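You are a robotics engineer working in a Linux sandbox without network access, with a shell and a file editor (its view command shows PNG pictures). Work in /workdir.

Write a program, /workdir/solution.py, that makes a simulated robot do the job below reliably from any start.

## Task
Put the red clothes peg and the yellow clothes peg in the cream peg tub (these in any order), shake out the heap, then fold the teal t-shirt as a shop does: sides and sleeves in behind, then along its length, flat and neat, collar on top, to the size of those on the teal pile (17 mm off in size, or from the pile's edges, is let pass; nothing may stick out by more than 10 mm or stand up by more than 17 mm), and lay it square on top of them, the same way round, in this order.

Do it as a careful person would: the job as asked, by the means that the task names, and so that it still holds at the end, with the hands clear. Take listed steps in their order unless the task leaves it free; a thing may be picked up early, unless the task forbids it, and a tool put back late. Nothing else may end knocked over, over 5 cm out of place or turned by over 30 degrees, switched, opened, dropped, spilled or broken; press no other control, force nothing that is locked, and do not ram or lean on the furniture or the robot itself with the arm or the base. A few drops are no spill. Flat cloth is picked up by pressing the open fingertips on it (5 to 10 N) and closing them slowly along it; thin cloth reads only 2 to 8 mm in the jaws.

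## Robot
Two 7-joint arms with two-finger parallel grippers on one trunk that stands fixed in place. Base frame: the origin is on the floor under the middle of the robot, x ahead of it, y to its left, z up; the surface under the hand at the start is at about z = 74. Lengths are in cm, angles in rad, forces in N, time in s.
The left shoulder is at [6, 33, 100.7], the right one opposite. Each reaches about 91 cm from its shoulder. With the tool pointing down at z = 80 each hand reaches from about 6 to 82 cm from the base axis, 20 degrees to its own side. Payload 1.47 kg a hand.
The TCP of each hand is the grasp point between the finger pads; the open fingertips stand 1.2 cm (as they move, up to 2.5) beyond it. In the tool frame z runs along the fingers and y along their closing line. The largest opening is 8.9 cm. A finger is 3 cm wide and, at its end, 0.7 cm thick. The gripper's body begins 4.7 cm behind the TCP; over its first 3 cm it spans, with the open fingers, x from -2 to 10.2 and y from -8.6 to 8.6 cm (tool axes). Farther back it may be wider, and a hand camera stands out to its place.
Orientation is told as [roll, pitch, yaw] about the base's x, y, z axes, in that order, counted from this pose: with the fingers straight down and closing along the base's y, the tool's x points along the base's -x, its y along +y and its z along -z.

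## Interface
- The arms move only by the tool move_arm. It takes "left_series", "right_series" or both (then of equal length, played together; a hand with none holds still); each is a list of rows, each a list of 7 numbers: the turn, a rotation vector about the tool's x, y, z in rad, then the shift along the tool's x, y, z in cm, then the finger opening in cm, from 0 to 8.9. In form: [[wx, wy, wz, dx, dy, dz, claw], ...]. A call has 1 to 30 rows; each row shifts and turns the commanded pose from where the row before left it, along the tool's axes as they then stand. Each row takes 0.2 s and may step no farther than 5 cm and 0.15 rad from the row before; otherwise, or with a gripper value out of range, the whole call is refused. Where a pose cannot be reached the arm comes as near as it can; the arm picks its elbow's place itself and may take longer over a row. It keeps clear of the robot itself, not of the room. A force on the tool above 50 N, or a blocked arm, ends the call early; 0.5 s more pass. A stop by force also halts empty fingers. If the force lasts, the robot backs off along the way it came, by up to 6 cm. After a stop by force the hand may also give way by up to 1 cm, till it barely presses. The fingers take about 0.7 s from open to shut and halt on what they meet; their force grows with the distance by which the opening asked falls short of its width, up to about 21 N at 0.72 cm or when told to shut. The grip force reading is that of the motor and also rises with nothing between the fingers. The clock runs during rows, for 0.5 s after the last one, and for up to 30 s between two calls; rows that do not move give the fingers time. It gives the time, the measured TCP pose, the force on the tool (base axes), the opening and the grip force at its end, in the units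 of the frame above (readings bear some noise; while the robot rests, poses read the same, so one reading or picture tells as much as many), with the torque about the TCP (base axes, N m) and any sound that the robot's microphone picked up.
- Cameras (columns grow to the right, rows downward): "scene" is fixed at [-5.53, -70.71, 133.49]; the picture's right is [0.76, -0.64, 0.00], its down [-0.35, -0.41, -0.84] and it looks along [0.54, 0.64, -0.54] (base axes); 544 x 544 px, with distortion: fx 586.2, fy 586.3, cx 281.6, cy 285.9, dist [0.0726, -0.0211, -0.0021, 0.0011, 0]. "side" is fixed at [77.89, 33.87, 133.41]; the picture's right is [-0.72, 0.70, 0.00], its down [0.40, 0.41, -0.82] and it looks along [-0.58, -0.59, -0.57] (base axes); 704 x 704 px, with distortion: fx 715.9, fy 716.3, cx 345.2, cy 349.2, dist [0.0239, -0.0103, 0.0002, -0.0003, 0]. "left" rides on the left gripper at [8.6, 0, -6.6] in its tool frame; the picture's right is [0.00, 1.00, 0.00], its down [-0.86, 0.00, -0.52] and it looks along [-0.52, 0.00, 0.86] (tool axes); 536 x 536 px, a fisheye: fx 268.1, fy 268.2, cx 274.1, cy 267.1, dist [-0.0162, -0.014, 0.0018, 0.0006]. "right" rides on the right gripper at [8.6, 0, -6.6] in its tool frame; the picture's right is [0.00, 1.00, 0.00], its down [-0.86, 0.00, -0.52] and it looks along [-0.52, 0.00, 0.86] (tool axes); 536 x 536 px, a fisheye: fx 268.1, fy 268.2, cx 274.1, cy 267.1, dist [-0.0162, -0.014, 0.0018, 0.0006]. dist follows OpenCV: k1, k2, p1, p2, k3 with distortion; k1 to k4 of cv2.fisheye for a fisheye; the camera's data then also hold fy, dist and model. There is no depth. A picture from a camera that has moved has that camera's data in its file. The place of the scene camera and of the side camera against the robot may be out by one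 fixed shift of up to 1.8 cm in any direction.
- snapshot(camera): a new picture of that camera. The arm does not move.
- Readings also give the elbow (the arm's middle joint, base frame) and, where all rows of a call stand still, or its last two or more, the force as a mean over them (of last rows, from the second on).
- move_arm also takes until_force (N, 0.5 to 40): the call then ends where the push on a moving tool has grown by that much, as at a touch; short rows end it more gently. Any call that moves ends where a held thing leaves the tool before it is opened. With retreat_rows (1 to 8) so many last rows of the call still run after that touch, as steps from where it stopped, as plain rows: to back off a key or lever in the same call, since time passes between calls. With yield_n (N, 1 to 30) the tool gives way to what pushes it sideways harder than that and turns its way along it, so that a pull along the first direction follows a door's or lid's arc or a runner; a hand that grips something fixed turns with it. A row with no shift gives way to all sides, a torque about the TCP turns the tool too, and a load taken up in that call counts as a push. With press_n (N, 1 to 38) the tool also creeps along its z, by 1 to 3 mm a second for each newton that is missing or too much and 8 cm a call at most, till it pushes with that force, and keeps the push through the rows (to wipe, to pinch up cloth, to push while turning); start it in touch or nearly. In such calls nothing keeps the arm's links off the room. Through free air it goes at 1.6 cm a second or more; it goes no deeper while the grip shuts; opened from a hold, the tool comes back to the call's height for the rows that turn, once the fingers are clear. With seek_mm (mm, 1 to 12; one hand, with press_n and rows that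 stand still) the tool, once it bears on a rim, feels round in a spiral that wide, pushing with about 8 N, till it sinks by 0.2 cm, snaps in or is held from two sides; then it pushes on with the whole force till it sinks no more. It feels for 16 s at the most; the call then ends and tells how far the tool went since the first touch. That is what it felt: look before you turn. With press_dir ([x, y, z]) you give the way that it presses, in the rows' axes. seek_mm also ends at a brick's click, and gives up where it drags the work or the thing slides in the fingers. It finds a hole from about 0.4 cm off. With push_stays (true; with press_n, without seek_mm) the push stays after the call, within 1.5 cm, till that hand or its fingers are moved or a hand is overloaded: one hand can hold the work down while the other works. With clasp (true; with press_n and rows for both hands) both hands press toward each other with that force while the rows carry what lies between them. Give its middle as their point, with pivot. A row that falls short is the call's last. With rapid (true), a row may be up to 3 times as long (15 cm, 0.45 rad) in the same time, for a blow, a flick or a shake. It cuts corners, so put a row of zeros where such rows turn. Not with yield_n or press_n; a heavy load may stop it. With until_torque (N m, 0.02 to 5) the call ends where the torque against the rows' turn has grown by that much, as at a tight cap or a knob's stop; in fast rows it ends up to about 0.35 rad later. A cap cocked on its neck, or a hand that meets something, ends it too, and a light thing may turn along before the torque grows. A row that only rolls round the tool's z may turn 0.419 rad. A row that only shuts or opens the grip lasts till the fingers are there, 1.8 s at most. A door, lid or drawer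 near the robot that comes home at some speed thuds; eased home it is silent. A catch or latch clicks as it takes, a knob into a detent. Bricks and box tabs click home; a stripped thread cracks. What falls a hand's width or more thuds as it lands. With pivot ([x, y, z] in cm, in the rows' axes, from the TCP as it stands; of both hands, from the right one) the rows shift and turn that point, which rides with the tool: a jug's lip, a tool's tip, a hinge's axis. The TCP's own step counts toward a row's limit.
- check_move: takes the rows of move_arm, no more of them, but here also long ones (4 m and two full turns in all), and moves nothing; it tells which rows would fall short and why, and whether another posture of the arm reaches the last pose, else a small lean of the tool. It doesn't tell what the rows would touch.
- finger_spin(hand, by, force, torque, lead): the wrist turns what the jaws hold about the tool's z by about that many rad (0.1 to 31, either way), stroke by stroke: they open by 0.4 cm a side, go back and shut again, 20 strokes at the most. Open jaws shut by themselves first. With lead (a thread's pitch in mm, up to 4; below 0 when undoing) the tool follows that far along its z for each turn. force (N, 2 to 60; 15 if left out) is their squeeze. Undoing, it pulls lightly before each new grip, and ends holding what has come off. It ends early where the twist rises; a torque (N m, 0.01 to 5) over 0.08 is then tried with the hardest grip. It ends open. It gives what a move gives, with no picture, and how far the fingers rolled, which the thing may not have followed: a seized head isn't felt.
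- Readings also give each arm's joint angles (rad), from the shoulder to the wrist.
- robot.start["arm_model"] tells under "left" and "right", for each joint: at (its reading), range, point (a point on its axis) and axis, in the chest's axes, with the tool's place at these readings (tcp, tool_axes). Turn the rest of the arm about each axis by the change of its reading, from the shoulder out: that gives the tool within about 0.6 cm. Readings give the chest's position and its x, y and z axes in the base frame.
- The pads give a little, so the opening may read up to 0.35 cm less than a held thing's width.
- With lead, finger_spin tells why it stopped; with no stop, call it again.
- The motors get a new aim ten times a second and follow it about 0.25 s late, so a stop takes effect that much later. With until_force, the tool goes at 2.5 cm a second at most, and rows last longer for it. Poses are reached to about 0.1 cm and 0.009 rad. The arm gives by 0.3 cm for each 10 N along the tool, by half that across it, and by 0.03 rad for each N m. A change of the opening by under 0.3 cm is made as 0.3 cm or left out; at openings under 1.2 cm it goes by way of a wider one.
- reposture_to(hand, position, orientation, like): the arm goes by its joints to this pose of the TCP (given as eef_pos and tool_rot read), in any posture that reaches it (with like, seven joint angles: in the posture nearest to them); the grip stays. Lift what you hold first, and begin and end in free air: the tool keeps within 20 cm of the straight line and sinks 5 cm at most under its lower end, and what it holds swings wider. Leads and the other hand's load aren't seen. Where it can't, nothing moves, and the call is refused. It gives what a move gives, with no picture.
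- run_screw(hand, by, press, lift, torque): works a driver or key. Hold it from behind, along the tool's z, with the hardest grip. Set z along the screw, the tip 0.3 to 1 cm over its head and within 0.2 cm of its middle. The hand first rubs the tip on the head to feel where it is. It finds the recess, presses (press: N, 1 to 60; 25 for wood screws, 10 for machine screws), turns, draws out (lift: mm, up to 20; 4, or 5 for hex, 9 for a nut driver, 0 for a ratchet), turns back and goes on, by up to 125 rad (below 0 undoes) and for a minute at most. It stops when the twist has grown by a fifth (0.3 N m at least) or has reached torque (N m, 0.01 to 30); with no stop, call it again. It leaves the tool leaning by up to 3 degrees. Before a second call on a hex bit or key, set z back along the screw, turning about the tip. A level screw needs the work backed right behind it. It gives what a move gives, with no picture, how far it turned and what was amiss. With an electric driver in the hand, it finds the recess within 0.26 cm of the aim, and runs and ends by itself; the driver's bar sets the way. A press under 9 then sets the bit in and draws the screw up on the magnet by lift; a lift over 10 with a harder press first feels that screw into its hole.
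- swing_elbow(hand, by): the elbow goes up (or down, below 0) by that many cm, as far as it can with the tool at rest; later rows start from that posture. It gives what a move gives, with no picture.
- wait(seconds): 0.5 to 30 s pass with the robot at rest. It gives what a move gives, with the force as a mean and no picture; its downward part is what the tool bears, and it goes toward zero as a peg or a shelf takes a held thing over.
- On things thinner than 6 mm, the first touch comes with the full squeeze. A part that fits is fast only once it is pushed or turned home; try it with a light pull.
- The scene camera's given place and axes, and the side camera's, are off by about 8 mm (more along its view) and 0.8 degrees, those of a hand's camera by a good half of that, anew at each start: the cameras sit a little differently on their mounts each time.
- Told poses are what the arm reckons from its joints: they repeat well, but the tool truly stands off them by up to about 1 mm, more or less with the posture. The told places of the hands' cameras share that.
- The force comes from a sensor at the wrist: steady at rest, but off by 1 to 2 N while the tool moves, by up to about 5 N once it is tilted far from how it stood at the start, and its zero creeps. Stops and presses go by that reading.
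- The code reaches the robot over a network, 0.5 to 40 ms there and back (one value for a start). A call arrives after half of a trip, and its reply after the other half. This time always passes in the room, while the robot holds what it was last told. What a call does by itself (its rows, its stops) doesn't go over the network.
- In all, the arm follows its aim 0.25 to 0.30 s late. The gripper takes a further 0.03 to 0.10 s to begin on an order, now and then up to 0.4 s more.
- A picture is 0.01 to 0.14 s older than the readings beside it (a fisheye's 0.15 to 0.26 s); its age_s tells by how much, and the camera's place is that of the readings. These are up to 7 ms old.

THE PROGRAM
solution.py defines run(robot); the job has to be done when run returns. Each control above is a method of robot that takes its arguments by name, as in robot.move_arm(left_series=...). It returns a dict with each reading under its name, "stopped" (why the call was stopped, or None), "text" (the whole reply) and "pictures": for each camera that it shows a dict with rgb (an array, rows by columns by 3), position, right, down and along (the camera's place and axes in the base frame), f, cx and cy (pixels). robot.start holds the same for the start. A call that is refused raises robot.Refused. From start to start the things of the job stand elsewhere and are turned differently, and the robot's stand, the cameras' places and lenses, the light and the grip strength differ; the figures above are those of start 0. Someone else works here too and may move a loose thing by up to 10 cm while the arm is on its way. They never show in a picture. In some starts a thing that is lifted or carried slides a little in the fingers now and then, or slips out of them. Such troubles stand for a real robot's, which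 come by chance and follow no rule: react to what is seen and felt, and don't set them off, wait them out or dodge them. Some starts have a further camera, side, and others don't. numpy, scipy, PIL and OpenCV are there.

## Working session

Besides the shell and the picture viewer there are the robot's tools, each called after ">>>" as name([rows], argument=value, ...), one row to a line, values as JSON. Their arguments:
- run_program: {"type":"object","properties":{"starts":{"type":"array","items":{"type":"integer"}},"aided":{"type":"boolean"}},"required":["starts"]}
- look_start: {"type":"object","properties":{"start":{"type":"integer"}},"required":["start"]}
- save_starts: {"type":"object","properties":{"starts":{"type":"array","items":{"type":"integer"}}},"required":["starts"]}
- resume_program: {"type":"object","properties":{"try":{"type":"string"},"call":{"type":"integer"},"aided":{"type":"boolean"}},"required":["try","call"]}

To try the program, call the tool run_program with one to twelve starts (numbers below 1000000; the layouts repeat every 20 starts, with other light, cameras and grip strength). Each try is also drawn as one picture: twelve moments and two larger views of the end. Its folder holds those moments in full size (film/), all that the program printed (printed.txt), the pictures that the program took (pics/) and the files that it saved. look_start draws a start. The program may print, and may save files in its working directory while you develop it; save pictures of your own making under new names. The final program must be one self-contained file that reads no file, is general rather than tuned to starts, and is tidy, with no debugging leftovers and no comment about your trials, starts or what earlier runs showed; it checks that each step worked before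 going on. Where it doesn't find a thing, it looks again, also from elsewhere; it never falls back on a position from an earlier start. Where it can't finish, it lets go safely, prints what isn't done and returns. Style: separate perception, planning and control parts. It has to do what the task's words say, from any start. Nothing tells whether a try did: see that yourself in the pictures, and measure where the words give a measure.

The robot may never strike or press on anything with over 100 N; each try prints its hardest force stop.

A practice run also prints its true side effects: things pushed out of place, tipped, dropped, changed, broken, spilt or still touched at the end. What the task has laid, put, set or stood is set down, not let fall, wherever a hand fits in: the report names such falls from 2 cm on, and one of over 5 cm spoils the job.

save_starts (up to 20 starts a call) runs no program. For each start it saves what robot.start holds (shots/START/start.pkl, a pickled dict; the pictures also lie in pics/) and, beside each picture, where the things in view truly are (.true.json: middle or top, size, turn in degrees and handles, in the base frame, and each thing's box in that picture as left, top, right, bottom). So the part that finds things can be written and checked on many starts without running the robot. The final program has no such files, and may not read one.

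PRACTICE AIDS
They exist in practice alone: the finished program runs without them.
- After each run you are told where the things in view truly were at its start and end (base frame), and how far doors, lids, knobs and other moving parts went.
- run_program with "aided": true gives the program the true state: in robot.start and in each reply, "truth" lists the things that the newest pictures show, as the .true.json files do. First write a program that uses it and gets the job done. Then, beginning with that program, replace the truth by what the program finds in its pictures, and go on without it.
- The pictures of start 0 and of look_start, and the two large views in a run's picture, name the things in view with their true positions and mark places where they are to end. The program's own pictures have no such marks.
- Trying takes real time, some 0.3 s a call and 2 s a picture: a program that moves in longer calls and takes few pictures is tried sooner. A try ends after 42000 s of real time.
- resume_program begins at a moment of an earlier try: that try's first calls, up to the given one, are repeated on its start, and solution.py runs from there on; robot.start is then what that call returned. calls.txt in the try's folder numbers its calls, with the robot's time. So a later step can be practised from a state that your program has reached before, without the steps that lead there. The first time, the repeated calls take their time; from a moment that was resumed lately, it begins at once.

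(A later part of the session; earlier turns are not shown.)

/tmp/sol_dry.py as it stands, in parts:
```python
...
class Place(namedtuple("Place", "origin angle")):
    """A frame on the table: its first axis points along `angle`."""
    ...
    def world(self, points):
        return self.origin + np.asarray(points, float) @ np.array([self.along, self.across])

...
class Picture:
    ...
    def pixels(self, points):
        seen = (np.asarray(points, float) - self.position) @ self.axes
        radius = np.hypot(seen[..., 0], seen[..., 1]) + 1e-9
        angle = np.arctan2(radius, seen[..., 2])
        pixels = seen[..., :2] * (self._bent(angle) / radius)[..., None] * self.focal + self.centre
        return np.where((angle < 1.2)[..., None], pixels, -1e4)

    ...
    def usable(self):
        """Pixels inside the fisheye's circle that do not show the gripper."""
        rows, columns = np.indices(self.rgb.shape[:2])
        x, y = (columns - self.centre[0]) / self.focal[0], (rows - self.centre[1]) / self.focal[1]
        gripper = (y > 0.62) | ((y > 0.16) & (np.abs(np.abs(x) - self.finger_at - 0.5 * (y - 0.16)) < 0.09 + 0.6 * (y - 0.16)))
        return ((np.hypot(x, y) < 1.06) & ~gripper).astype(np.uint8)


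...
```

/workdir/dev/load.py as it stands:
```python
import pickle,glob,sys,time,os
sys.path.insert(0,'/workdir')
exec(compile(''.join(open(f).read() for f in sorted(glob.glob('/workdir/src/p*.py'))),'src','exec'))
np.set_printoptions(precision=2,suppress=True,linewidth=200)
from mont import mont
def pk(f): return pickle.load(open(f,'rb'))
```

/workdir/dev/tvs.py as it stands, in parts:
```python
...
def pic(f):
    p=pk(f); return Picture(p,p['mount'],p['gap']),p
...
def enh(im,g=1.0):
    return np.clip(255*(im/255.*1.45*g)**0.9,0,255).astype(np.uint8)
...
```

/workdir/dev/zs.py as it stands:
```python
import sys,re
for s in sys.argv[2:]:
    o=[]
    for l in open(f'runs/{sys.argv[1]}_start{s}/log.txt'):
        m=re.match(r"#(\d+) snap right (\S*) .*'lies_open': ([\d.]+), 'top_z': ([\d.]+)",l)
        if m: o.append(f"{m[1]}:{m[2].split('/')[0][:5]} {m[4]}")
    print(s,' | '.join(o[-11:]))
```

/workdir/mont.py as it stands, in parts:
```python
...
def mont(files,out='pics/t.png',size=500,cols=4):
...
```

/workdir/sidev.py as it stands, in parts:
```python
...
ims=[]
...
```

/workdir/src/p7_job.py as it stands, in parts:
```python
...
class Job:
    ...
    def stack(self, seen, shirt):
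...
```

```bash
cd /workdir && python dev/story.py runs/015_start*; cat dev/tvs.py dev/fin.py dev/dry.py dev/mock.py
```

```text
015_start0 SHOULDER_GRIP 10.8 [49] H- T- ENDS span42/g0.59,0.45 [65] H.9 T- UP TURN [77] H.89 [89] H.85 T.87 UP TURN !!the grip was lost or t@lay_down [103] H- T- ENDS span46/g0.28,0.38 [119] H- T- ENDS* span41/g0.24,0.45 !!the grip was lost or t@shake_out [135] H- T- ENDS span37/g0.28,0.38 [151] H- T- ENDS* span41/g0.32,0.38 [167] H- T- ENDS* span34/g0.38,0.24 [183] H- T- ENDS !!a hand did not get to @take_up [189] H- T- ENDS TIMEOUT END 9083 

015_start1 SHOULDER_GRIP 12.5 [49] H- T- ENDS span42/g0.45,0.51 [65] H.91 T- UP TURN [77] H.91 [89] H.93 T.91 UP TURN !!the grip was lost or t@take_up [101] H.8 T- dn TURN !!the grip was lost or t@lay_down [115] H.78 T- dn TURN !!the grip was lost or t@lay_down [129] H.77 T- dn HEM [141] H.87 T- dn TURN [153] H.86 [165] H.84 T.9 dn SHOULDERS [177] H.93 T.92 dn [187] side [197] side [207] len [220] END 8542 

015_start10 SHOULDER_GRIP 14.0 [49] H- T- ENDS span44/g0.43,0.32 [65] H.93 T- dn HEM [77] H.89 T.89 UP TURN [89] H.87 [101] H.86 T.85 dn SHOULDERS [113] H.93 T.91 dn [123] side [133] side !!the grip was lost or t@fold_over [143] H- T- ENDS span30/g0.0,0.32 !!the grip was lost or t@shake_out [163] H- T- ENDS span39/g0.43,0.2 [179] H- T- ENDS* span31/g0.0,0.48 !!the grip was lost or t@shake_out [199] H- T- ENDS span46/g0.24,0.53 [215] H- T- ENDS* TIMEOUT END 9203 

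015_start13 SHOULDER_GRIP 10.8 [49] H- T- ENDS span43/g0.44,0.68 [65] H.89 T- dn HEM [77] H.84 T.88 UP TURN [89] H.87 [101] H.89 T.88 dn SHOULDERS [113] H.83 T.83 dn [123] side [133] side [143] len [156] END 5575 

015_start15 SHOULDER_GRIP 12.5 [49] H- T- ENDS span43/g0.61,0.4 [65] H.88 T- UP TURN !!the grip was lost or t@lay_down [79] H.8 T- dn HEM [91] H.94 T.91 UP HEM !!a hand did not get to @take_up [97] H.93 T.88 UP HEM [109] H.91 T.89 dn SHOULDERS [121] H.92 T.89 dn [131] side [141] side [151] len [164] END 5713 

015_start16 SHOULDER_GRIP 12.5 [49] H- T- ENDS span43/g0.44,0.36 [65] H.93 T- dn HEM [77] H.94 T.91 UP TURN [89] H.89 [101] H.88 T.87 dn SHOULDERS [113] H.94 T.9 dn [123] side [133] side [143] len [156] END 5343 

015_start17 SHOULDER_GRIP 14.0 [49] H- T- ENDS span43/g0.44,0.4 [65] H.91 T- UP TURN !!the grip was lost or t@lay_down [79] H.8 T- UP HEM [91] H.94 T.94 dn SHOULDERS [103] H.95 T.93 dn [113] side [123] side [133] len [146] END 4864 

015_start18 SHOULDER_GRIP 14.0 [49] H- T- ENDS !!the grip was lost or t@shake_out [63] H- T- ENDS span46/g0.41,0.43 [79] H- T- ENDS* !!the grip was lost or t@shake_out [93] H- T- ENDS span46/g0.35,0.49 [109] H- T- ENDS* !!the grip was lost or t@shake_out [123] H- T- ENDS !!the grip was lost or t@shake_out [137] H- T- ENDS span46/g0.49,0.43 [153] H.83 T- dn HEM [165] H- T.86 UP SHOULDERS [177] H.93 T.93 UP TURN !!the grip was lost or t@take_up TIMEOUT END 9049 

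015_start2 SHOULDER_GRIP 14.0 [49] H- T- ENDS span43/g0.36,0.53 [65] H.91 T- dn HEM [77] H.93 T.89 dn SHOULDERS [89] H.92 T.86 dn [99] side !!the grip was lost or t@fold_over [107] H- T- ENDS span46/g0.28,0.2 [123] H- T- ENDS* span33/g0.36,0.31 [139] H- T- ENDS* span31/g0.56,0.31 [155] H- T- ENDS span46/g0.31,0.39 [171] H- T- ENDS* !!a hand did not get to @take_up [177] H- T- ENDS span46/g0.53,0.36 [193] H- T- ENDS* !!a hand did not get to @take_up [199] H- T- ENDS TIMEOUT END 9124 

015_start3 SHOULDER_GRIP 10.8 [49] H- T- ENDS span42/g0.36,0.6 [65] H.92 T- UP TURN !!the grip was lost or t@lay_down [79] H.76 T- dn HEM [91] H.78 T- dn HEM !!the grip was lost or t@take_up [99] H.78 T- dn HEM !!the grip was lost or t@take_up [107] H- T- ENDS span46/g0.32,0.4 [123] H- T- ENDS* span38/g0.36,0.36 [139] H- T- ENDS* span30/g0.36,0.24 [155] H.81 T- UP HEM [167] H- T- ENDS span46/g0.36,0.52 [183] H- T- ENDS* span39/g0.36,0.28 [199] H- T- ENDS* TIMEOUT END 9154 

015_start6 SHOULDER_GRIP 10.8 [49] H- T- ENDS span42/g0.64,0.36 [65] H.9 T- UP TURN [77] H.92 [89] H.93 T.9 UP TURN !!the grip was lost or t@lay_down [103] H- T- ENDS span46/g0.16,0.44 [119] H- T- ENDS* span39/g0.36,0.36 [135] H- T- ENDS* !!the grip was lost or t@take_up [143] H- T- ENDS span46/g0.48,0.44 [159] H- T- ENDS* span38/g0.4,0.28 [175] H- T- ENDS* span37/g0.44,0.32 [191] H.84 T- UP TURN [203] H.7 !!a hand did not get to @take_up [209] H.84 T- UP HEM TIMEOUT END 9012 

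015_start8 SHOULDER_GRIP 12.5 [49] H- T- ENDS span43/g0.44,0.68 [65] H.89 T- dn HEM [77] H.9 T.89 UP TURN [89] H.85 [101] H.86 T.82 dn SHOULDERS [113] H.94 T.88 dn [123] side [133] side [143] len [156] END 5317 

"""tvs.py size cols run/start:n ...  top views (n = number of the right snap; left is n-1)"""
exec(open('/workdir/dev/load.py').read())
def pic(f):
    p=pk(f); return Picture(p,p['mount'],p['gap']),p
def top(P,z,box,res):
    x0,x1,y0,y1=box
    x,y=np.meshgrid(np.arange(x1,x0,-res),np.arange(y1,y0,-res),indexing='ij')
    px=P.pixels(np.stack([x,y,np.full_like(x,z)],-1)).astype(np.float32)
    return cv2.remap(P.rgb,px,None,cv2.INTER_CUBIC)[...,::-1].copy(), cv2.remap(P.usable(),px,None,cv2.INTER_NEAREST)>0, y
def enh(im,g=1.0):
    return np.clip(255*(im/255.*1.45*g)**0.9,0,255).astype(np.uint8)
def tv(d,n,box=(16,78,-34,28),res=.14,z=74.4,truth=True,label=None):
    R,p=pic(f'{d}/v{n:03d}_right.pkl'); im,ok,y=top(R,z,box,res)
    f=f'{d}/v{n-1:03d}_left.pkl'
    if os.path.exists(f):
        Lp,_=pic(f); a,oka,_=top(Lp,z,box,res); use=(y>(Lp.position[1]+R.position[1])/2)&oka|~ok
        g=np.median(im[ok&oka],0)/np.median(a[ok&oka],0); im[use]=np.clip(a*g,0,255)[use]
    im=enh(im,130/np.median(im[ok].max(-1)))
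    for t in (p.get('truth') or []) if truth else []:
        if t['name']=='teal t-shirt' and 'own_corners' in t:
            for q,c in zip(t['own_corners']+[t['neck']],[(0,0,255),(0,0,255),(255,0,255),(255,0,255),(255,255,255)]):
                cv2.circle(im,(int((box[3]-q[1])/res),int((box[1]-q[0])/res)),4,c,1)
    cv2.putText(im,label or f"{d.split('/')[-1].replace('start','')}:{n}",(3,18),0,0.65,(0,0,0),2)
    return im
if __name__=='__main__':
    ims=[]
    for a in sys.argv[3:]:
        r,s,ns=a.split(':')
        ims+=[tv(f'runs/{r}_start{s}',int(n)) for n in ns.split(',')]
    mont(ims,size=int(sys.argv[1]),cols=int(sys.argv[2]))
"""fin.py run starts... : pile before/after + outside view"""
exec(open('/workdir/dev/tvs.py').read().split("if __name__")[0])
run=sys.argv[1]; ims=[]
for s in sys.argv[2:]:
    d=f'runs/{run}_start{s}'
    fs=[f for f in sorted(glob.glob(d+'/v*_right.pkl')) if 'stack' in pk(f)['where'] and 'look_at_shirt' not in pk(f)['where']]
    P,p=pic(fs[-1]); T=p.get('truth') or []
    pile=[t for t in T if 'folded' in t['name'] and t['centre'][2]>77.3]
    if pile: c=np.array(pile[0]['centre'][:2]); a=np.radians(pile[0]['yaw']+90)
    else:
        Q,q=pic(fs[-2]); pl=find_pile(Q,Place(*q['board'])).place; c,a=pl
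    fr=Place(c,a); res=.06
    u,v=np.meshgrid(np.arange(16,-16,-res),np.arange(16,-16,-res),indexing='ij'); w=fr.world(np.stack([u,v],-1))
    im=cv2.remap(P.rgb,P.pixels(np.dstack([w,np.full_like(u,80.0)])).astype(np.float32),None,cv2.INTER_CUBIC)[...,::-1].copy()
    im=enh(im,130/np.median(P.rgb[P.usable()>0].max(-1)))
    q=lambda x,y:(int((16-y)/res),int((16-x)/res))
    cv2.rectangle(im,q(11.45,9.45),q(-11.45,-9.45),(0,0,255),1)
    cv2.putText(im,f'{run}_{s}',(3,22),0,.8,(0,0,0),2); ims.append(im)
    for t in T:
        if t['name']=='teal t-shirt': print(s,'corners',fr.local(np.array(t['corners'])[:,:2]).round(1).tolist(),'top',t['top_z'],'mid',fr.local(t['centre'][:2]),t['centre'][2],'neck',fr.local(t['neck'][:2]),'hem',fr.local(np.array(t['own_corners'])[:2,:2]).round(1).tolist())
mont(ims,size=520,cols=4 if len(ims)>6 else 3)

def fake(job, kind, place, printed=False):
    half = [(0, 15.9), (26.5, 16), (25.5, 18.5), (32, 22.5), (40.3, 12.5), (43.5, 5.3), (42.3, 2.7)]
    poly = np.array(half + [(42, 0)] + [(v, -u) for v, u in half[::-1]], np.float32)
    s = Silhouette.__new__(Silhouette); v = TopView.__new__(TopView); v.cell = .15; v.corner = np.array([12., -42.])
    x, y = np.meshgrid(np.arange(12, 84, .15), np.arange(-42, 42, .15), indexing='ij'); v.points = np.stack([x, y], -1)
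    m = np.zeros(x.shape, np.uint8); cv2.fillPoly(m, [np.round(v.cells(place.world(poly))[:, ::-1]).astype(np.int32)], 1); m = m > 0
    a, c = np.moveaxis(place.local(v.points), -1, 0)
    m &= {'flat': a > -9, 'flap': a < 31, 'short': a < 22, 'f1': c > -9.3, 'f2': abs(c) < 9.3, 'packet': (abs(c) < 9.3) & (a > 21.8), 'rope': abs(c) < 4}[kind]
    s.view = v; s.outline = v.outline(m); s.points = v.points[m]; s.field = np.clip(v.depth(m) / OUTLINE_PLAY, -1, 1)
    s.printed = v.points[m & (abs(a - 27) < 3) & (abs(c) < 5) & printed]
    return s
_look = Job.look_at_shirt
SCRIPT = []
def _fake_look(self):
    _look(self); kind, x, dy, a, pr = SCRIPT.pop(0)
    return fake(self, kind, Place(self.workspace.lane.world([x, dy]), a + self.workspace.lane.angle), pr)
Job.look_at_shirt = _fake_look
Arms.holding = lambda s: [h for h in HANDS if s.aim[h].opening == 0]
Proxy.outside = lambda s, t: None
_pp = packet_pinches
packet_pinches = lambda p: {h: q._replace(floor=83) for h, q in _pp(p).items()}
_play = Arms.play
def _dry_play(s, paths, **o):
    if 'press_n' in o and s.aim[LEFT].z > 80: o.pop('press_n')
    return _play(s, paths, **o)
Arms.play = _dry_play
def script(k):
    A = [('flap', 62, 0, PI, False)]; B = [('flap', 62, 0, PI, True), ('short', 47, 5, -PI / 2, True)]
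    T = [('flat', 68.7, 0, PI, False), ('flat', 67.6, 0, PI, False), ('f1', 67.6, 0, PI, False), ('f2', 67.6, 0, PI, False), ('packet', 67.6, 0, PI, False), ('packet', 67.6, 0, PI, False)]
    return [[('rope', 69, 0, PI + .1, False)] + A + T, B + T, T, T][k % 4]
def main(p):
    job = Job(p); job.survey(p.start['pictures']); k = ORDER.index(start_no())
    SCRIPT[:] = script(k)
    seen, shirt = job.spread_out()
    if SCRIPT:
        seen = job.fold(seen, shirt)
        try: job.stack(seen, shirt)
        finally: job.put_board_back()
    else:
        h = HANDS[k % 2]; job.take_up(for_face_down(edge_pinches(seen, shirt, True), False), job.workspace.lane, 30, 118)
        job.arms.set_opening([h], 3); job.put_down(); _look(job)
ORDER = [18, 13, 15, 6]
BUDGET = 1500
import os,sys,pickle,numpy as np
from scipy.spatial.transform import Rotation as R
src=open('/workdir/solution.py').read()
class Refused(Exception): pass
class Mock:
    Refused=Refused
    def __init__(s):
        s.start=pickle.load(open('/workdir/shots/0/start.pkl','rb')); s.r={k:v for k,v in s.start.items() if k!='pictures'}; s.r['stopped']=None; s.r['text']=''
        s.pic={h:pickle.load(open(f'/workdir/runs/011_start0/v_t4_right.pkl' if h=='right' else '/workdir/runs/007_start0/v_flat_left.pkl','rb')) for h in ('left','right')}
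        s.pic['right']=pickle.load(open('/workdir/runs/008_start1/v_b0_right.pkl','rb'))
    def move_arm(s,**k):
        D=np.diag([-1.,1,-1]); s.r=dict(s.r)
        for h in ('left','right'):
            rows=k.get(h+'_series')
            if rows is None: continue
            assert 1<=len(rows)<=30
            A=R.from_euler('xyz',s.r[h+'_tool_rot']).as_matrix()@D; p=np.array(s.r[h+'_eef_pos'])
            m=3 if k.get('rapid') else 1
            for r in rows:
                if np.linalg.norm(r[:3])>.15*m or np.linalg.norm(r[3:6])>5*m or not 0<=r[6]<=8.9: raise Refused(str(np.round(r,2)))
                p=p+A@r[3:6]; A=A@R.from_rotvec(r[:3]).as_matrix()
            s.r[h+'_eef_pos']=p.tolist(); s.r[h+'_tool_rot']=R.from_matrix(A@D).as_euler('xyz').tolist(); s.r[h+'_finger_gap']=round(max(r[6],.3),2)
        s.r['time']=round(s.r['time']+.2*len(rows or k['left_series'])+.5,1)
        return s.r
    def snapshot(s,camera): return dict(pictures={camera:s.pic[camera]})
for n in sys.argv[1:]:
    os.makedirs(f'/tmp/mock_start{n}',exist_ok=True); os.chdir(f'/tmp/mock_start{n}')
    g={}; exec(compile(src,'solution.py','exec'),g); g['calibrate_mount']=lambda s:np.zeros(6)
    g['run'](Mock())
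```

```bash
cd /workdir && python dev/tvs.py 330 6 015:16:49,65,77,89,101,113 015:0:49,65,77,89 015:2:65,77 015:8:65,77,89,101,113,123 015:17:65,79,91,103,113,123 && cp pics/t.png pics/a.png; python dev/fin.py 015 1 15 17 8 13 16
```

```text
1 corners [[-11.6, -8.8], [8.5, -9.9], [9.9, 7.3], [-10.5, 9.9]] top 82.5 mid [-1.8  -0.12] 80.3 neck [ 9.85 -1.41] hem [[6.6, 5.1], [8.3, -6.2]]
15 corners [[-10.3, 10.4], [-11.8, -8.1], [7.5, -9.6], [9.6, 8.4]] top 82.7 mid [-1.93  0.58] 80.4 neck [ 9.3  -0.38] hem [[8.2, 7.6], [8.2, -6.2]]
17 corners [[-11.3, 10.0], [-11.0, -9.5], [8.4, -10.4], [7.8, 10.3]] top 82.5 mid [-1.89  0.17] 80.2 neck [ 9.27 -0.71] hem [[8.4, 9.3], [8.5, -9.6]]
8 corners [[-10.6, 10.5], [-10.2, -9.6], [9.1, -10.0], [8.2, 10.2]] top 82.7 mid [-1.17  0.66] 80.2 neck [10.24  0.46] hem [[7.5, 8.7], [9.1, -6.2]]
13 corners [[-10.9, -9.0], [8.5, -9.7], [8.7, 9.7], [-10.8, 10.4]] top 83.0 mid [-1.64  0.59] 80.5 neck [9.94 1.2 ] hem [[7.0, 4.1], [7.1, -6.8]]
16 corners [[-11.0, 9.9], [-10.8, -8.8], [9.2, -9.1], [10.6, 7.3]] top 82.8 mid [-1.78  0.46] 80.5 neck [10.1  -0.15] hem [[7.7, 4.2], [7.2, -7.4]]
```

View /workdir/pics/a.png

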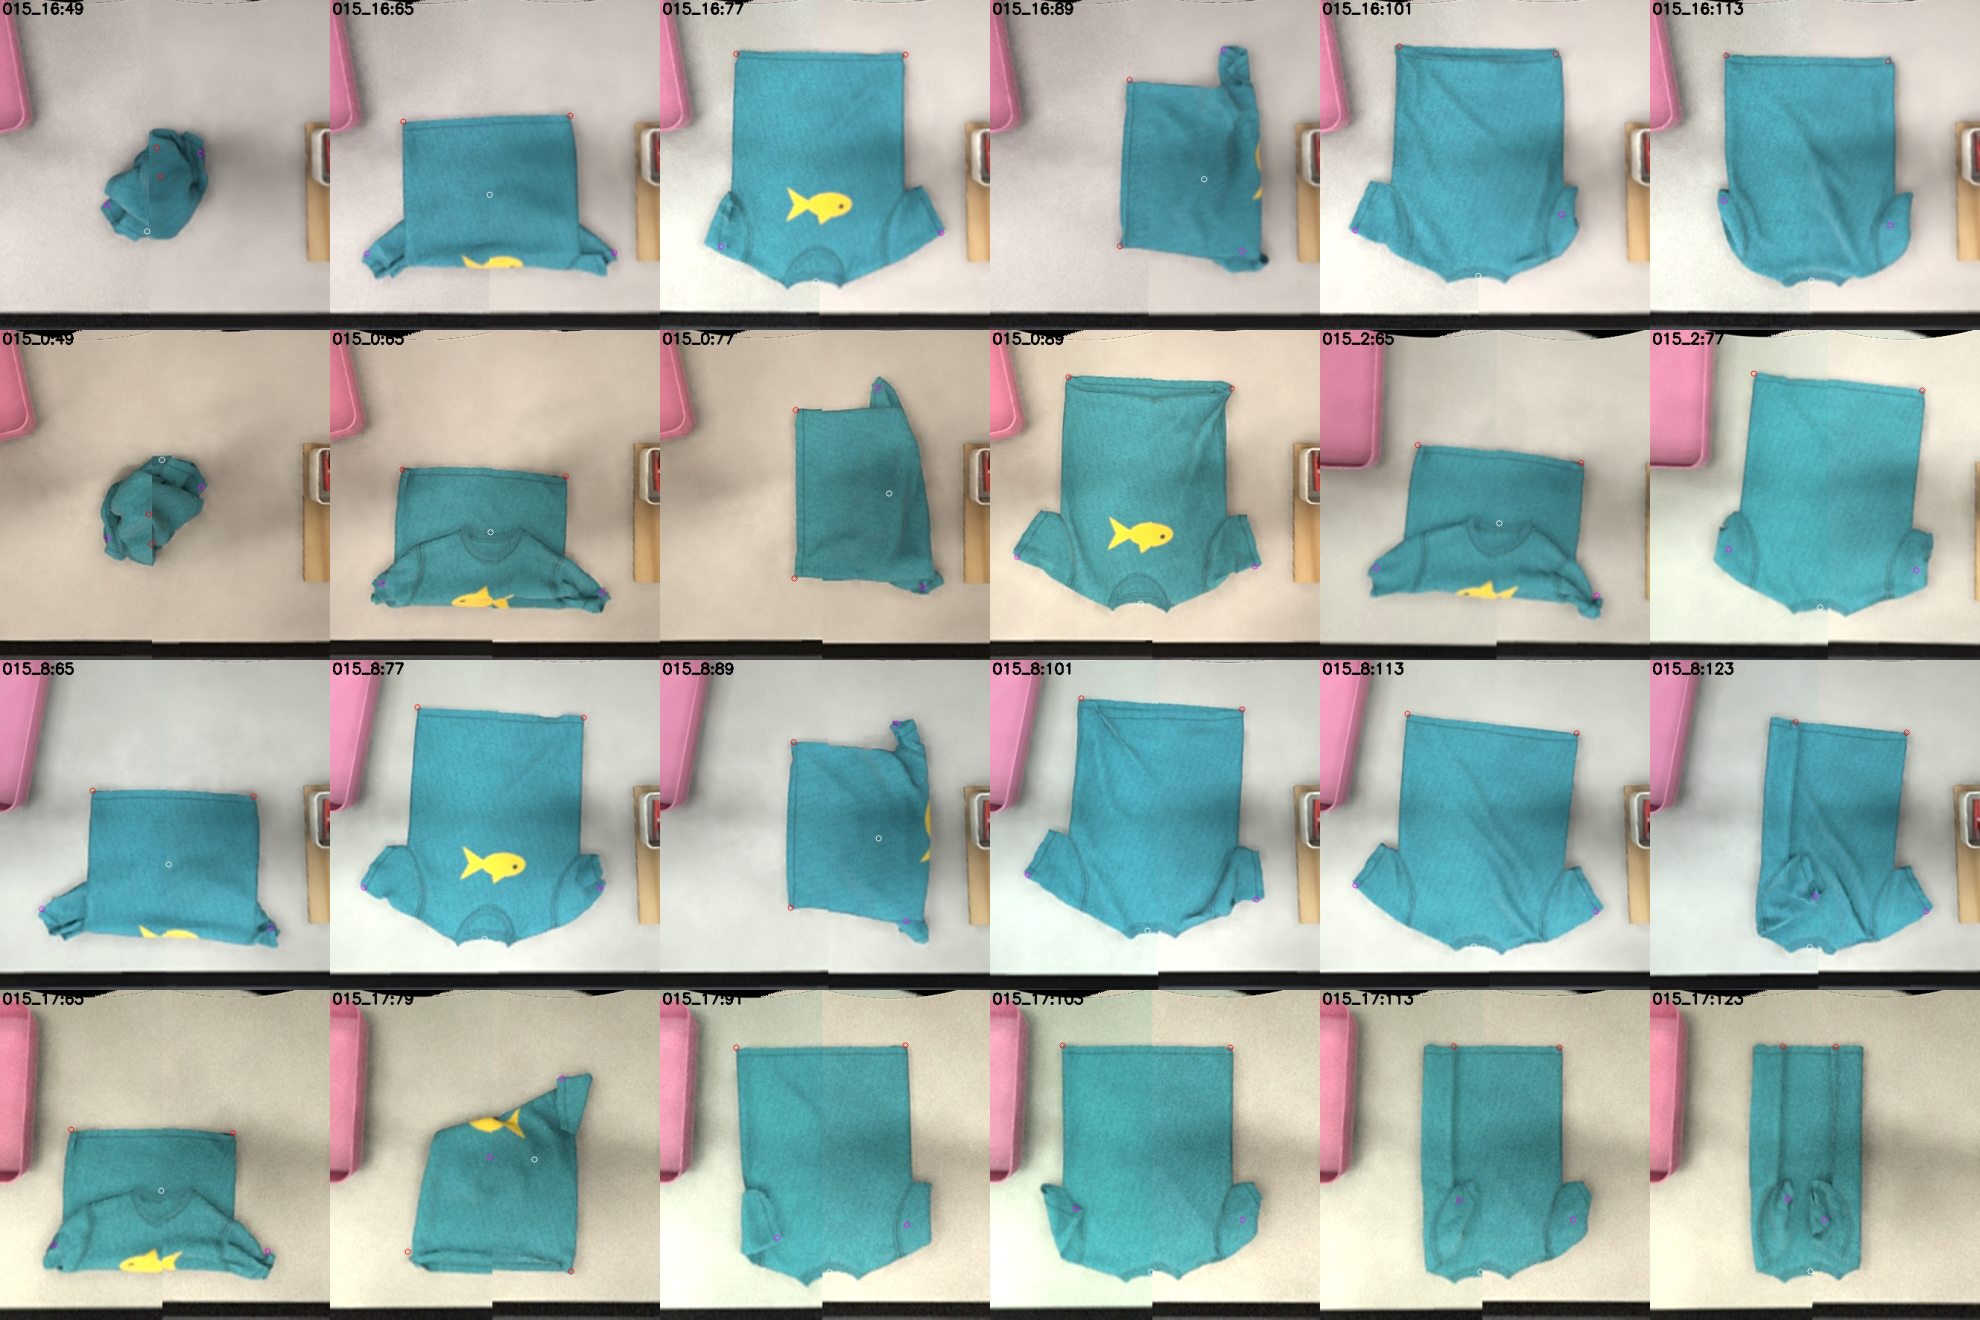

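View /workdir/pics/t.png

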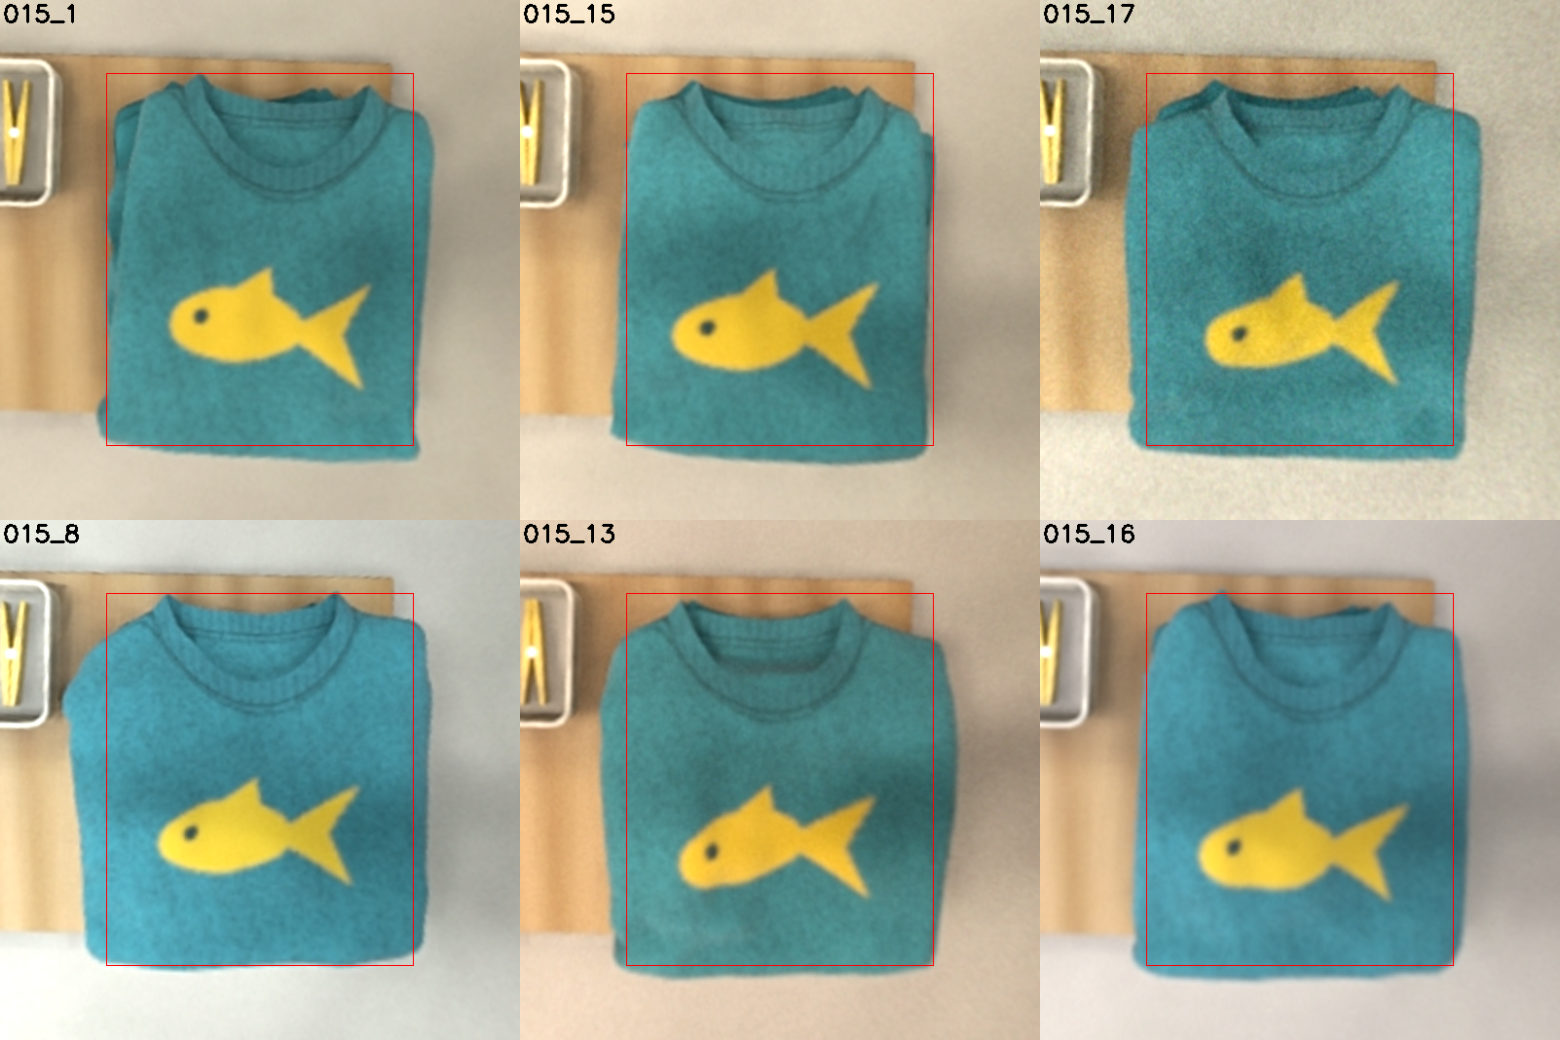

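```bash
cd /workdir && python dev/zs.py 015 1 15 17 8 13 16 2 10; grep -h "turn_round/" runs/015_start{16,0,15,17}/log.txt | cut -c1-330 | head -50; python - <<'E'
import pickle,glob
f=sorted(glob.glob('runs/015_start16/v*_right.pkl'))[-3]
p=pickle.load(open(f,'rb'))
for t in p['truth']: print(t)
E
```

```text
1 153:turn_ 78.2 | 165:sprea 76.7 | 177:sprea 76.3 | 187:fold_ 77.0 | 197:fold_ 77.6 | 207:fold_ 78.0 | 210:look_ 78.0 | 216:look_ 78.0 | 220:stack 78.0 | 233:look_ 82.5 | 239:put_b 82.5
15 97:sprea 77.2 | 109:sprea 77.2 | 121:sprea 77.4 | 131:fold_ 78.1 | 141:fold_ 78.0 | 151:fold_ 77.7 | 154:look_ 77.7 | 160:look_ 77.7 | 164:stack 77.7 | 177:look_ 82.7 | 183:put_b 82.7
17 79:sprea 77.9 | 91:sprea 77.0 | 103:sprea 76.7 | 113:fold_ 77.2 | 123:fold_ 77.4 | 133:fold_ 77.8 | 136:look_ 77.8 | 142:look_ 77.8 | 146:stack 77.8 | 159:look_ 82.5 | 165:put_b 82.4
8 89:turn_ 78.3 | 101:sprea 77.8 | 113:sprea 76.1 | 123:fold_ 77.0 | 133:fold_ 77.5 | 143:fold_ 77.9 | 146:look_ 77.9 | 152:look_ 77.9 | 156:stack 77.9 | 169:look_ 82.7 | 175:put_b 82.7
13 89:turn_ 77.9 | 101:sprea 76.7 | 113:sprea 77.4 | 123:fold_ 78.2 | 133:fold_ 78.1 | 143:fold_ 79.0 | 146:look_ 79.0 | 152:look_ 79.0 | 156:stack 79.0 | 169:look_ 83.0 | 175:put_b 83.0
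16 89:turn_ 79.0 | 101:sprea 77.7 | 113:sprea 77.3 | 123:fold_ 78.2 | 133:fold_ 78.2 | 143:fold_ 78.4 | 146:look_ 78.4 | 152:look_ 78.4 | 156:stack 78.4 | 169:look_ 82.8 | 175:put_b 82.8
2 77:sprea 77.1 | 89:sprea 76.7 | 99:fold_ 77.5 | 107:sprea 77.5 | 123:sprea 77.7 | 139:sprea 78.3 | 155:sprea 77.2 | 171:sprea 77.3 | 177:sprea 77.3 | 193:sprea 77.1 | 199:sprea 77.1
10 77:sprea 76.3 | 89:turn_ 78.2 | 101:sprea 76.6 | 113:sprea 78.1 | 123:fold_ 78.1 | 133:fold_ 78.4 | 143:sprea 77.6 | 163:sprea 80.3 | 179:sprea 78.3 | 199:sprea 80.2 | 215:sprea 77.6
#79 t=106.2 rt=15 n=10 turn_round/take_up L[67.7, 12.2, 77.0] F[-0.3, -0.4, 0.2] g3.41 R[67.4, -16.3, 77.0] F[0.2, -0.1, -0.4] g3.41  
#80 t=108.2 rt=57 n=7 turn_round/take_up L[66.4, 12.3, 76.8] F[1.3, -0.7, 4.5] g0.33 R[66.2, -16.1, 76.7] F[1.7, 0.0, 4.5] g0.29 press_n=6  
#81 t=112.1 rt=105 n=17 turn_round/take_up L[32.8, -14.0, 116.4] F[0.0, 0.1, 0.3] g0.33 R[60.9, -14.0, 116.3] F[-0.2, 0.3, -0.4] g0.29  
#83 t=115.3 rt=79 n=13 turn_round/lay_down L[32.8, 1.1, 77.4] F[-0.1, -0.5, 0.8] g0.33 R[61.3, 0.9, 77.3] F[-0.3, -0.4, -0.1] g0.29  
#85 t=117.7 rt=50 n=8 turn_round/lay_down L[32.8, 6.3, 85.2] F[-0.6, -0.2, -0.1] g2.48 R[61.3, 6.2, 85.2] F[-0.1, 0.1, -0.3] g2.48  
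#87 t=119.6 rt=6 n=6 turn_round/look_at_shirt L[44.9, 11.0, 111.9] F[-0.4, -0.2, 0.1] g8.88 R[44.9, -14.8, 112.0] F[-0.1, 0.3, 0.0] g8.88  
#88 snap left turn_round/look_at_shirt 
#89 snap right turn_round/look_at_shirt {'own_corners': [[63.0, 1.7, 74.2], [31.7, 3.5, 74.7], [30.7, -19.4, 74.1], [68.5, -15.9, 74.1]], 'neck': [44.4, -12.2, 74.2], 'lies_open': 0.58, 'top_z': 79.0}
#67 t=89.5 rt=19 n=10 turn_round/take_up L[51.2, 13.7, 77.0] F[-0.5, -0.1, 0.0] g3.43 R[49.9, -14.8, 77.0] F[0.4, 0.1, -0.3] g3.36  
#68 t=91.4 rt=75 n=7 turn_round/take_up L[50.0, 13.7, 76.7] F[1.5, -0.7, 3.8] g0.35 R[48.6, -14.7, 76.7] F[0.6, -0.5, 6.3] g0.21 press_n=6  
#69 t=95.0 rt=124 n=15 turn_round/take_up L[32.6, -14.1, 116.3] F[0.3, -0.3, -0.2] g0.35 R[60.9, -14.2, 116.4] F[-0.1, 0.1, -0.8] g0.21  
#71 t=98.1 rt=96 n=13 turn_round/lay_down L[32.9, 1.1, 77.3] F[0.1, -0.4, 0.2] g0.35 R[61.2, 1.0, 77.4] F[0.0, 0.0, -0.1] g0.21  
#73 t=100.5 rt=51 n=8 turn_round/lay_down L[33.0, 6.3, 85.3] F[0.1, 0.0, -0.3] g2.48 R[61.2, 6.4, 85.3] F[0.3, -0.1, 0.2] g2.52  
#75 t=102.2 rt=5 n=6 turn_round/look_at_shirt L[44.9, 10.8, 112.1] F[0.1, -0.1, -0.2] g8.89 R[45.0, -15.0, 112.0] F[0.1, 0.0, -0.3] g8.89  
#76 snap left turn_round/look_at_shirt 
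#77 snap right turn_round/look_at_shirt {'own_corners': [[31.3, 2.7, 74.7], [62.9, 2.4, 74.5], [67.2, -12.9, 74.1], [29.6, -21.4, 74.1]], 'neck': [47.3, -15.1, 74.3], 'lies_open': 0.54, 'top_z': 78.4}
#91 t=124.5 rt=18 n=10 turn_round/take_up L[68.5, 12.7, 77.1] F[0.3, -0.2, 0.1] g3.36 R[67.7, -15.9, 77.0] F[0.7, 0.0, -0.1] g3.43  
#92 t=126.4 rt=56 n=7 turn_round/take_up L[67.2, 12.7, 76.7] F[1.4, -0.2, 3.8] g0.32 R[66.5, -15.8, 76.7] F[1.7, -0.3, 4.2] g0.35 press_n=6  
#93 t=130.1 rt=109 n=17 turn_round/take_up L[33.0, -13.6, 115.4] F[0.4, 0.1, -0.6] g0.32 R[61.1, -14.1, 115.8] F[0.3, 0.6, -1.3] g0.35  left hand out of reach, approached as far as the arm can: row 16 (row 16: the arm would meet the other arm; short by 0.4 cm and 0.017 rad)
#95 t=130.9 rt=33 n=13 turn_round/lay_down L[33.1, -13.7, 115.3] F[0.1, -0.1, -0.5] g0.32 R[61.1, -14.6, 115.6] F[-0.1, 0.3, -0.9] g0.35  left hand out of reach, approached as far as the arm can: row 1 (row 1: the arm would meet the other arm; short by 0.4 cm and 0.0 rad)
#67 t=91.1 rt=21 n=10 turn_round/take_up L[51.0, 14.0, 76.9] F[0.0, 0.0, 0.1] g3.46 R[49.8, -14.4, 77.0] F[-0.2, -0.2, 0.0] g3.46  
#68 t=93.0 rt=70 n=7 turn_round/take_up L[49.7, 14.1, 76.7] F[1.3, 0.9, 6.0] g0.36 R[48.4, -14.3, 76.7] F[1.4, -0.8, 4.3] g0.32 press_n=6  
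#69 t=96.6 rt=109 n=15 turn_round/take_up L[32.8, -14.1, 116.3] F[0.1, -0.4, -0.4] g0.32 R[61.1, -14.0, 116.4] F[-0.2, -0.4, -0.2] g0.29  
#71 t=98.6 rt=48 n=13 turn_round/lay_down L[32.8, -15.9, 114.9] F[0.3, -0.2, -0.8] g0.32 R[61.1, -17.7, 113.6] F[0.1, -0.1, 0.0] g0.29  left hand out of reach, approached as far as the arm can: row 3 (row 3: the arm would meet the other arm; short by 2.0 cm and 0.0 rad)
#67 t=87.5 rt=20 n=10 turn_round/take_up L[50.8, 13.8, 77.0] F[0.2, -0.5, 0.2] g3.44 R[50.4, -14.6, 77.0] F[-0.1, 0.1, 0.6] g3.36  
#68 t=89.4 rt=79 n=7 turn_round/take_up L[49.5, 13.8, 76.7] F[1.7, 0.1, 5.0] g0.4 R[49.1, -14.4, 76.7] F[1.6, -0.5, 4.4] g0.32 press_n=6  
#69 t=93.1 rt=134 n=15 turn_round/take_up L[32.8, -13.9, 116.5] F[0.1, 0.2, -0.3] g0.36 R[61.1, -14.0, 116.4] F[0.2, 0.2, -0.1] g0.32  
#71 t=94.3 rt=33 n=13 turn_round/lay_down L[32.7, -16.8, 114.3] F[0.1, 0.0, -0.5] g0.36 R[61.1, -17.6, 113.6] F[-0.4, -0.4, 0.0] g0.32  left hand out of reach, approached as far as the arm can: row 3 (row 3: the arm would meet the other arm; short by 1.1 cm and 0.0 rad)
{'name': 'red clothes peg', 'centre': [51.8, -21.0, 76.0], 'size': [1.7, 7.2, 1.6], 'yaw': -90.0, 'tilt': 0, 'foot_top_z': [75.2, 76.8]}
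{'name': 'peg tub', 'top': [51.4, -22.8, 75.2], 'size': [8.9, 8.9], 'yaw': -90.0}
{'name': 'yellow clothes peg', 'centre': [51.5, -24.2, 76.0], 'size': [1.7, 7.2, 1.6], 'yaw': -89.0, 'tilt': 0, 'foot_top_z': [75.2, 76.8]}
{'name': 'teal t-shirt', 'centre': [35.9, -2.2, 75.4], 'corners': [[24.3, 6.9, 75.7], [23.5, -11.3, 76.4], [44.3, -12.5, 75.5], [45.3, 6.8, 75.5]], 'top_z': 78.4, 'own_corners': [[24.2, 1.3, 74.7], [23.9, -8.0, 75.1], [34.7, -10.7, 76.1], [39.5, 3.1, 77.1]], 'lies_open': 0.28, 'neck': [25.2, -2.0, 74.2]}
{'name': 'cream peg tub', 'centre': [51.4, -22.8, 76.8], 'size': [9.5, 9.5, 4.0], 'yaw': -90.0, 'tilt': 0, 'foot_top_z': [74.8, 78.8]}
{'name': 'plywood shirt board', 'centre': [44.5, -34.3, 74.4], 'size': [34.0, 26.0, 0.8], 'yaw': -90.0, 'tilt': 0, 'foot_top_z': [74.0, 74.8]}
{'name': 'folded teal t-shirt', 'centre': [44.0, -41.0, 77.9], 'size': [18.9, 22.9, 2.1], 'yaw': -88.0, 'tilt': 0, 'foot_top_z': [76.9, 79.0]}
{'name': 'folded teal t-shirt', 'centre': [45.0, -40.6, 75.8], 'size': [18.9, 22.9, 2.1], 'yaw': -91.0, 'tilt': 0, 'foot_top_z': [74.6, 77.0]}
```

```bash
cd /workdir && cat > dev/cmp.py <<'E'
"""cmp.py run starts: pile before and after, same frame, both at true height"""
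exec(open('/workdir/dev/tvs.py').read().split("if __name__")[0])
run=sys.argv[1]; ims=[]
for s in sys.argv[2:]:
    d=f'runs/{run}_start{s}'
    fs=[f for f in sorted(glob.glob(d+'/v*_right.pkl')) if 'stack' in pk(f)['where'] and 'look_at_shirt' not in pk(f)['where']]
    for f,z in ((fs[1],78.6),(fs[-1],81.0)):
        P,p=pic(f); T=p.get('truth') or []
        pile=[t for t in T if 'folded' in t['name'] and t['centre'][2]>77.3]
        if pile: c=np.array(pile[0]['centre'][:2]); a=np.radians(pile[0]['yaw']+90)
        fr=Place(c,a); res=.06
        u,v=np.meshgrid(np.arange(16,-16,-res),np.arange(16,-16,-res),indexing='ij'); w=fr.world(np.stack([u,v],-1))
        im=cv2.remap(P.rgb,P.pixels(np.dstack([w,np.full_like(u,z)])).astype(np.float32),None,cv2.INTER_CUBIC)[...,::-1].copy()
        im=enh(im,130/np.median(P.rgb[P.usable()>0].max(-1)))
        q=lambda x,y:(int((16-y)/res),int((16-x)/res))
        cv2.rectangle(im,q(11.45,9.45),q(-11.45,-9.45),(0,0,255),1)
        cv2.putText(im,f'{run}_{s}',(3,22),0,.8,(0,0,0),2); ims.append(im)
mont(ims,size=450,cols=4)
E
python dev/cmp.py 015 15 16; cp pics/t.png pics/a.png; ls runs/015_start16/o1[4-7]*; cat mont.py sidev.py
```

```text
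runs/015_start16/o140_fold_over.jpg
runs/015_start16/o144_look.jpg
runs/015_start16/o147_look.jpg
runs/015_start16/o153_look.jpg
runs/015_start16/o157_look.jpg
runs/015_start16/o161_stack.jpg
runs/015_start16/o163_stack.jpg
runs/015_start16/o165_stack.jpg
runs/015_start16/o167_stack.jpg
runs/015_start16/o170_look.jpg
import sys,cv2,numpy as np,os
def mont(files,out='pics/t.png',size=500,cols=4):
    ims=[]
    for f in files:
        im=cv2.imread(f) if isinstance(f,str) else f
        h,w=im.shape[:2]; s=size/max(h,w)
        im=cv2.resize(im,(int(w*s),int(h*s)),interpolation=cv2.INTER_AREA)
        c=np.zeros((size,size,3),np.uint8); c[:im.shape[0],:im.shape[1]]=im
        if isinstance(f,str): cv2.putText(c,f.replace('runs/','').replace('/pics','').replace('.png',''),(3,14),0,0.5,(0,255,255),1)
        ims.append(c)
    cols=min(cols,len(ims))
    while len(ims)%cols: ims.append(np.zeros_like(ims[0]))
    cv2.imwrite(out,np.vstack([np.hstack(ims[i:i+cols]) for i in range(0,len(ims),cols)]))
if __name__=='__main__': mont(sys.argv[3:],size=int(sys.argv[1]),cols=int(sys.argv[2]))
import cv2,glob,json,numpy as np,sys,pickle
from mont import mont
ims=[]
for s in (16,17,8,13,15,1):
    d=f'runs/015_start{s}'
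    f=sorted(glob.glob(d+'/pics/*_s*.png'))[-1]; j=json.load(open(f[:-4]+'.json')); im=cv2.imread(f)
    c=np.array([46,-41,80.])-j['position']; u=j['cx']+j['f']*(c@j['right'])/(c@j['along']); v=j['cy']+j['f']*(c@j['down'])/(c@j['along']); r=int(j['f']*19/(c@j['along']))
    u,v=int(u),int(v); ims.append(cv2.resize(im[max(v-r,0):v+r,max(u-r,0):u+r],None,fx=3,fy=3,interpolation=cv2.INTER_CUBIC)); print(f)
mont([np.clip(i*1.6,0,255).astype(np.uint8) for i in ims],size=600,cols=3)
```

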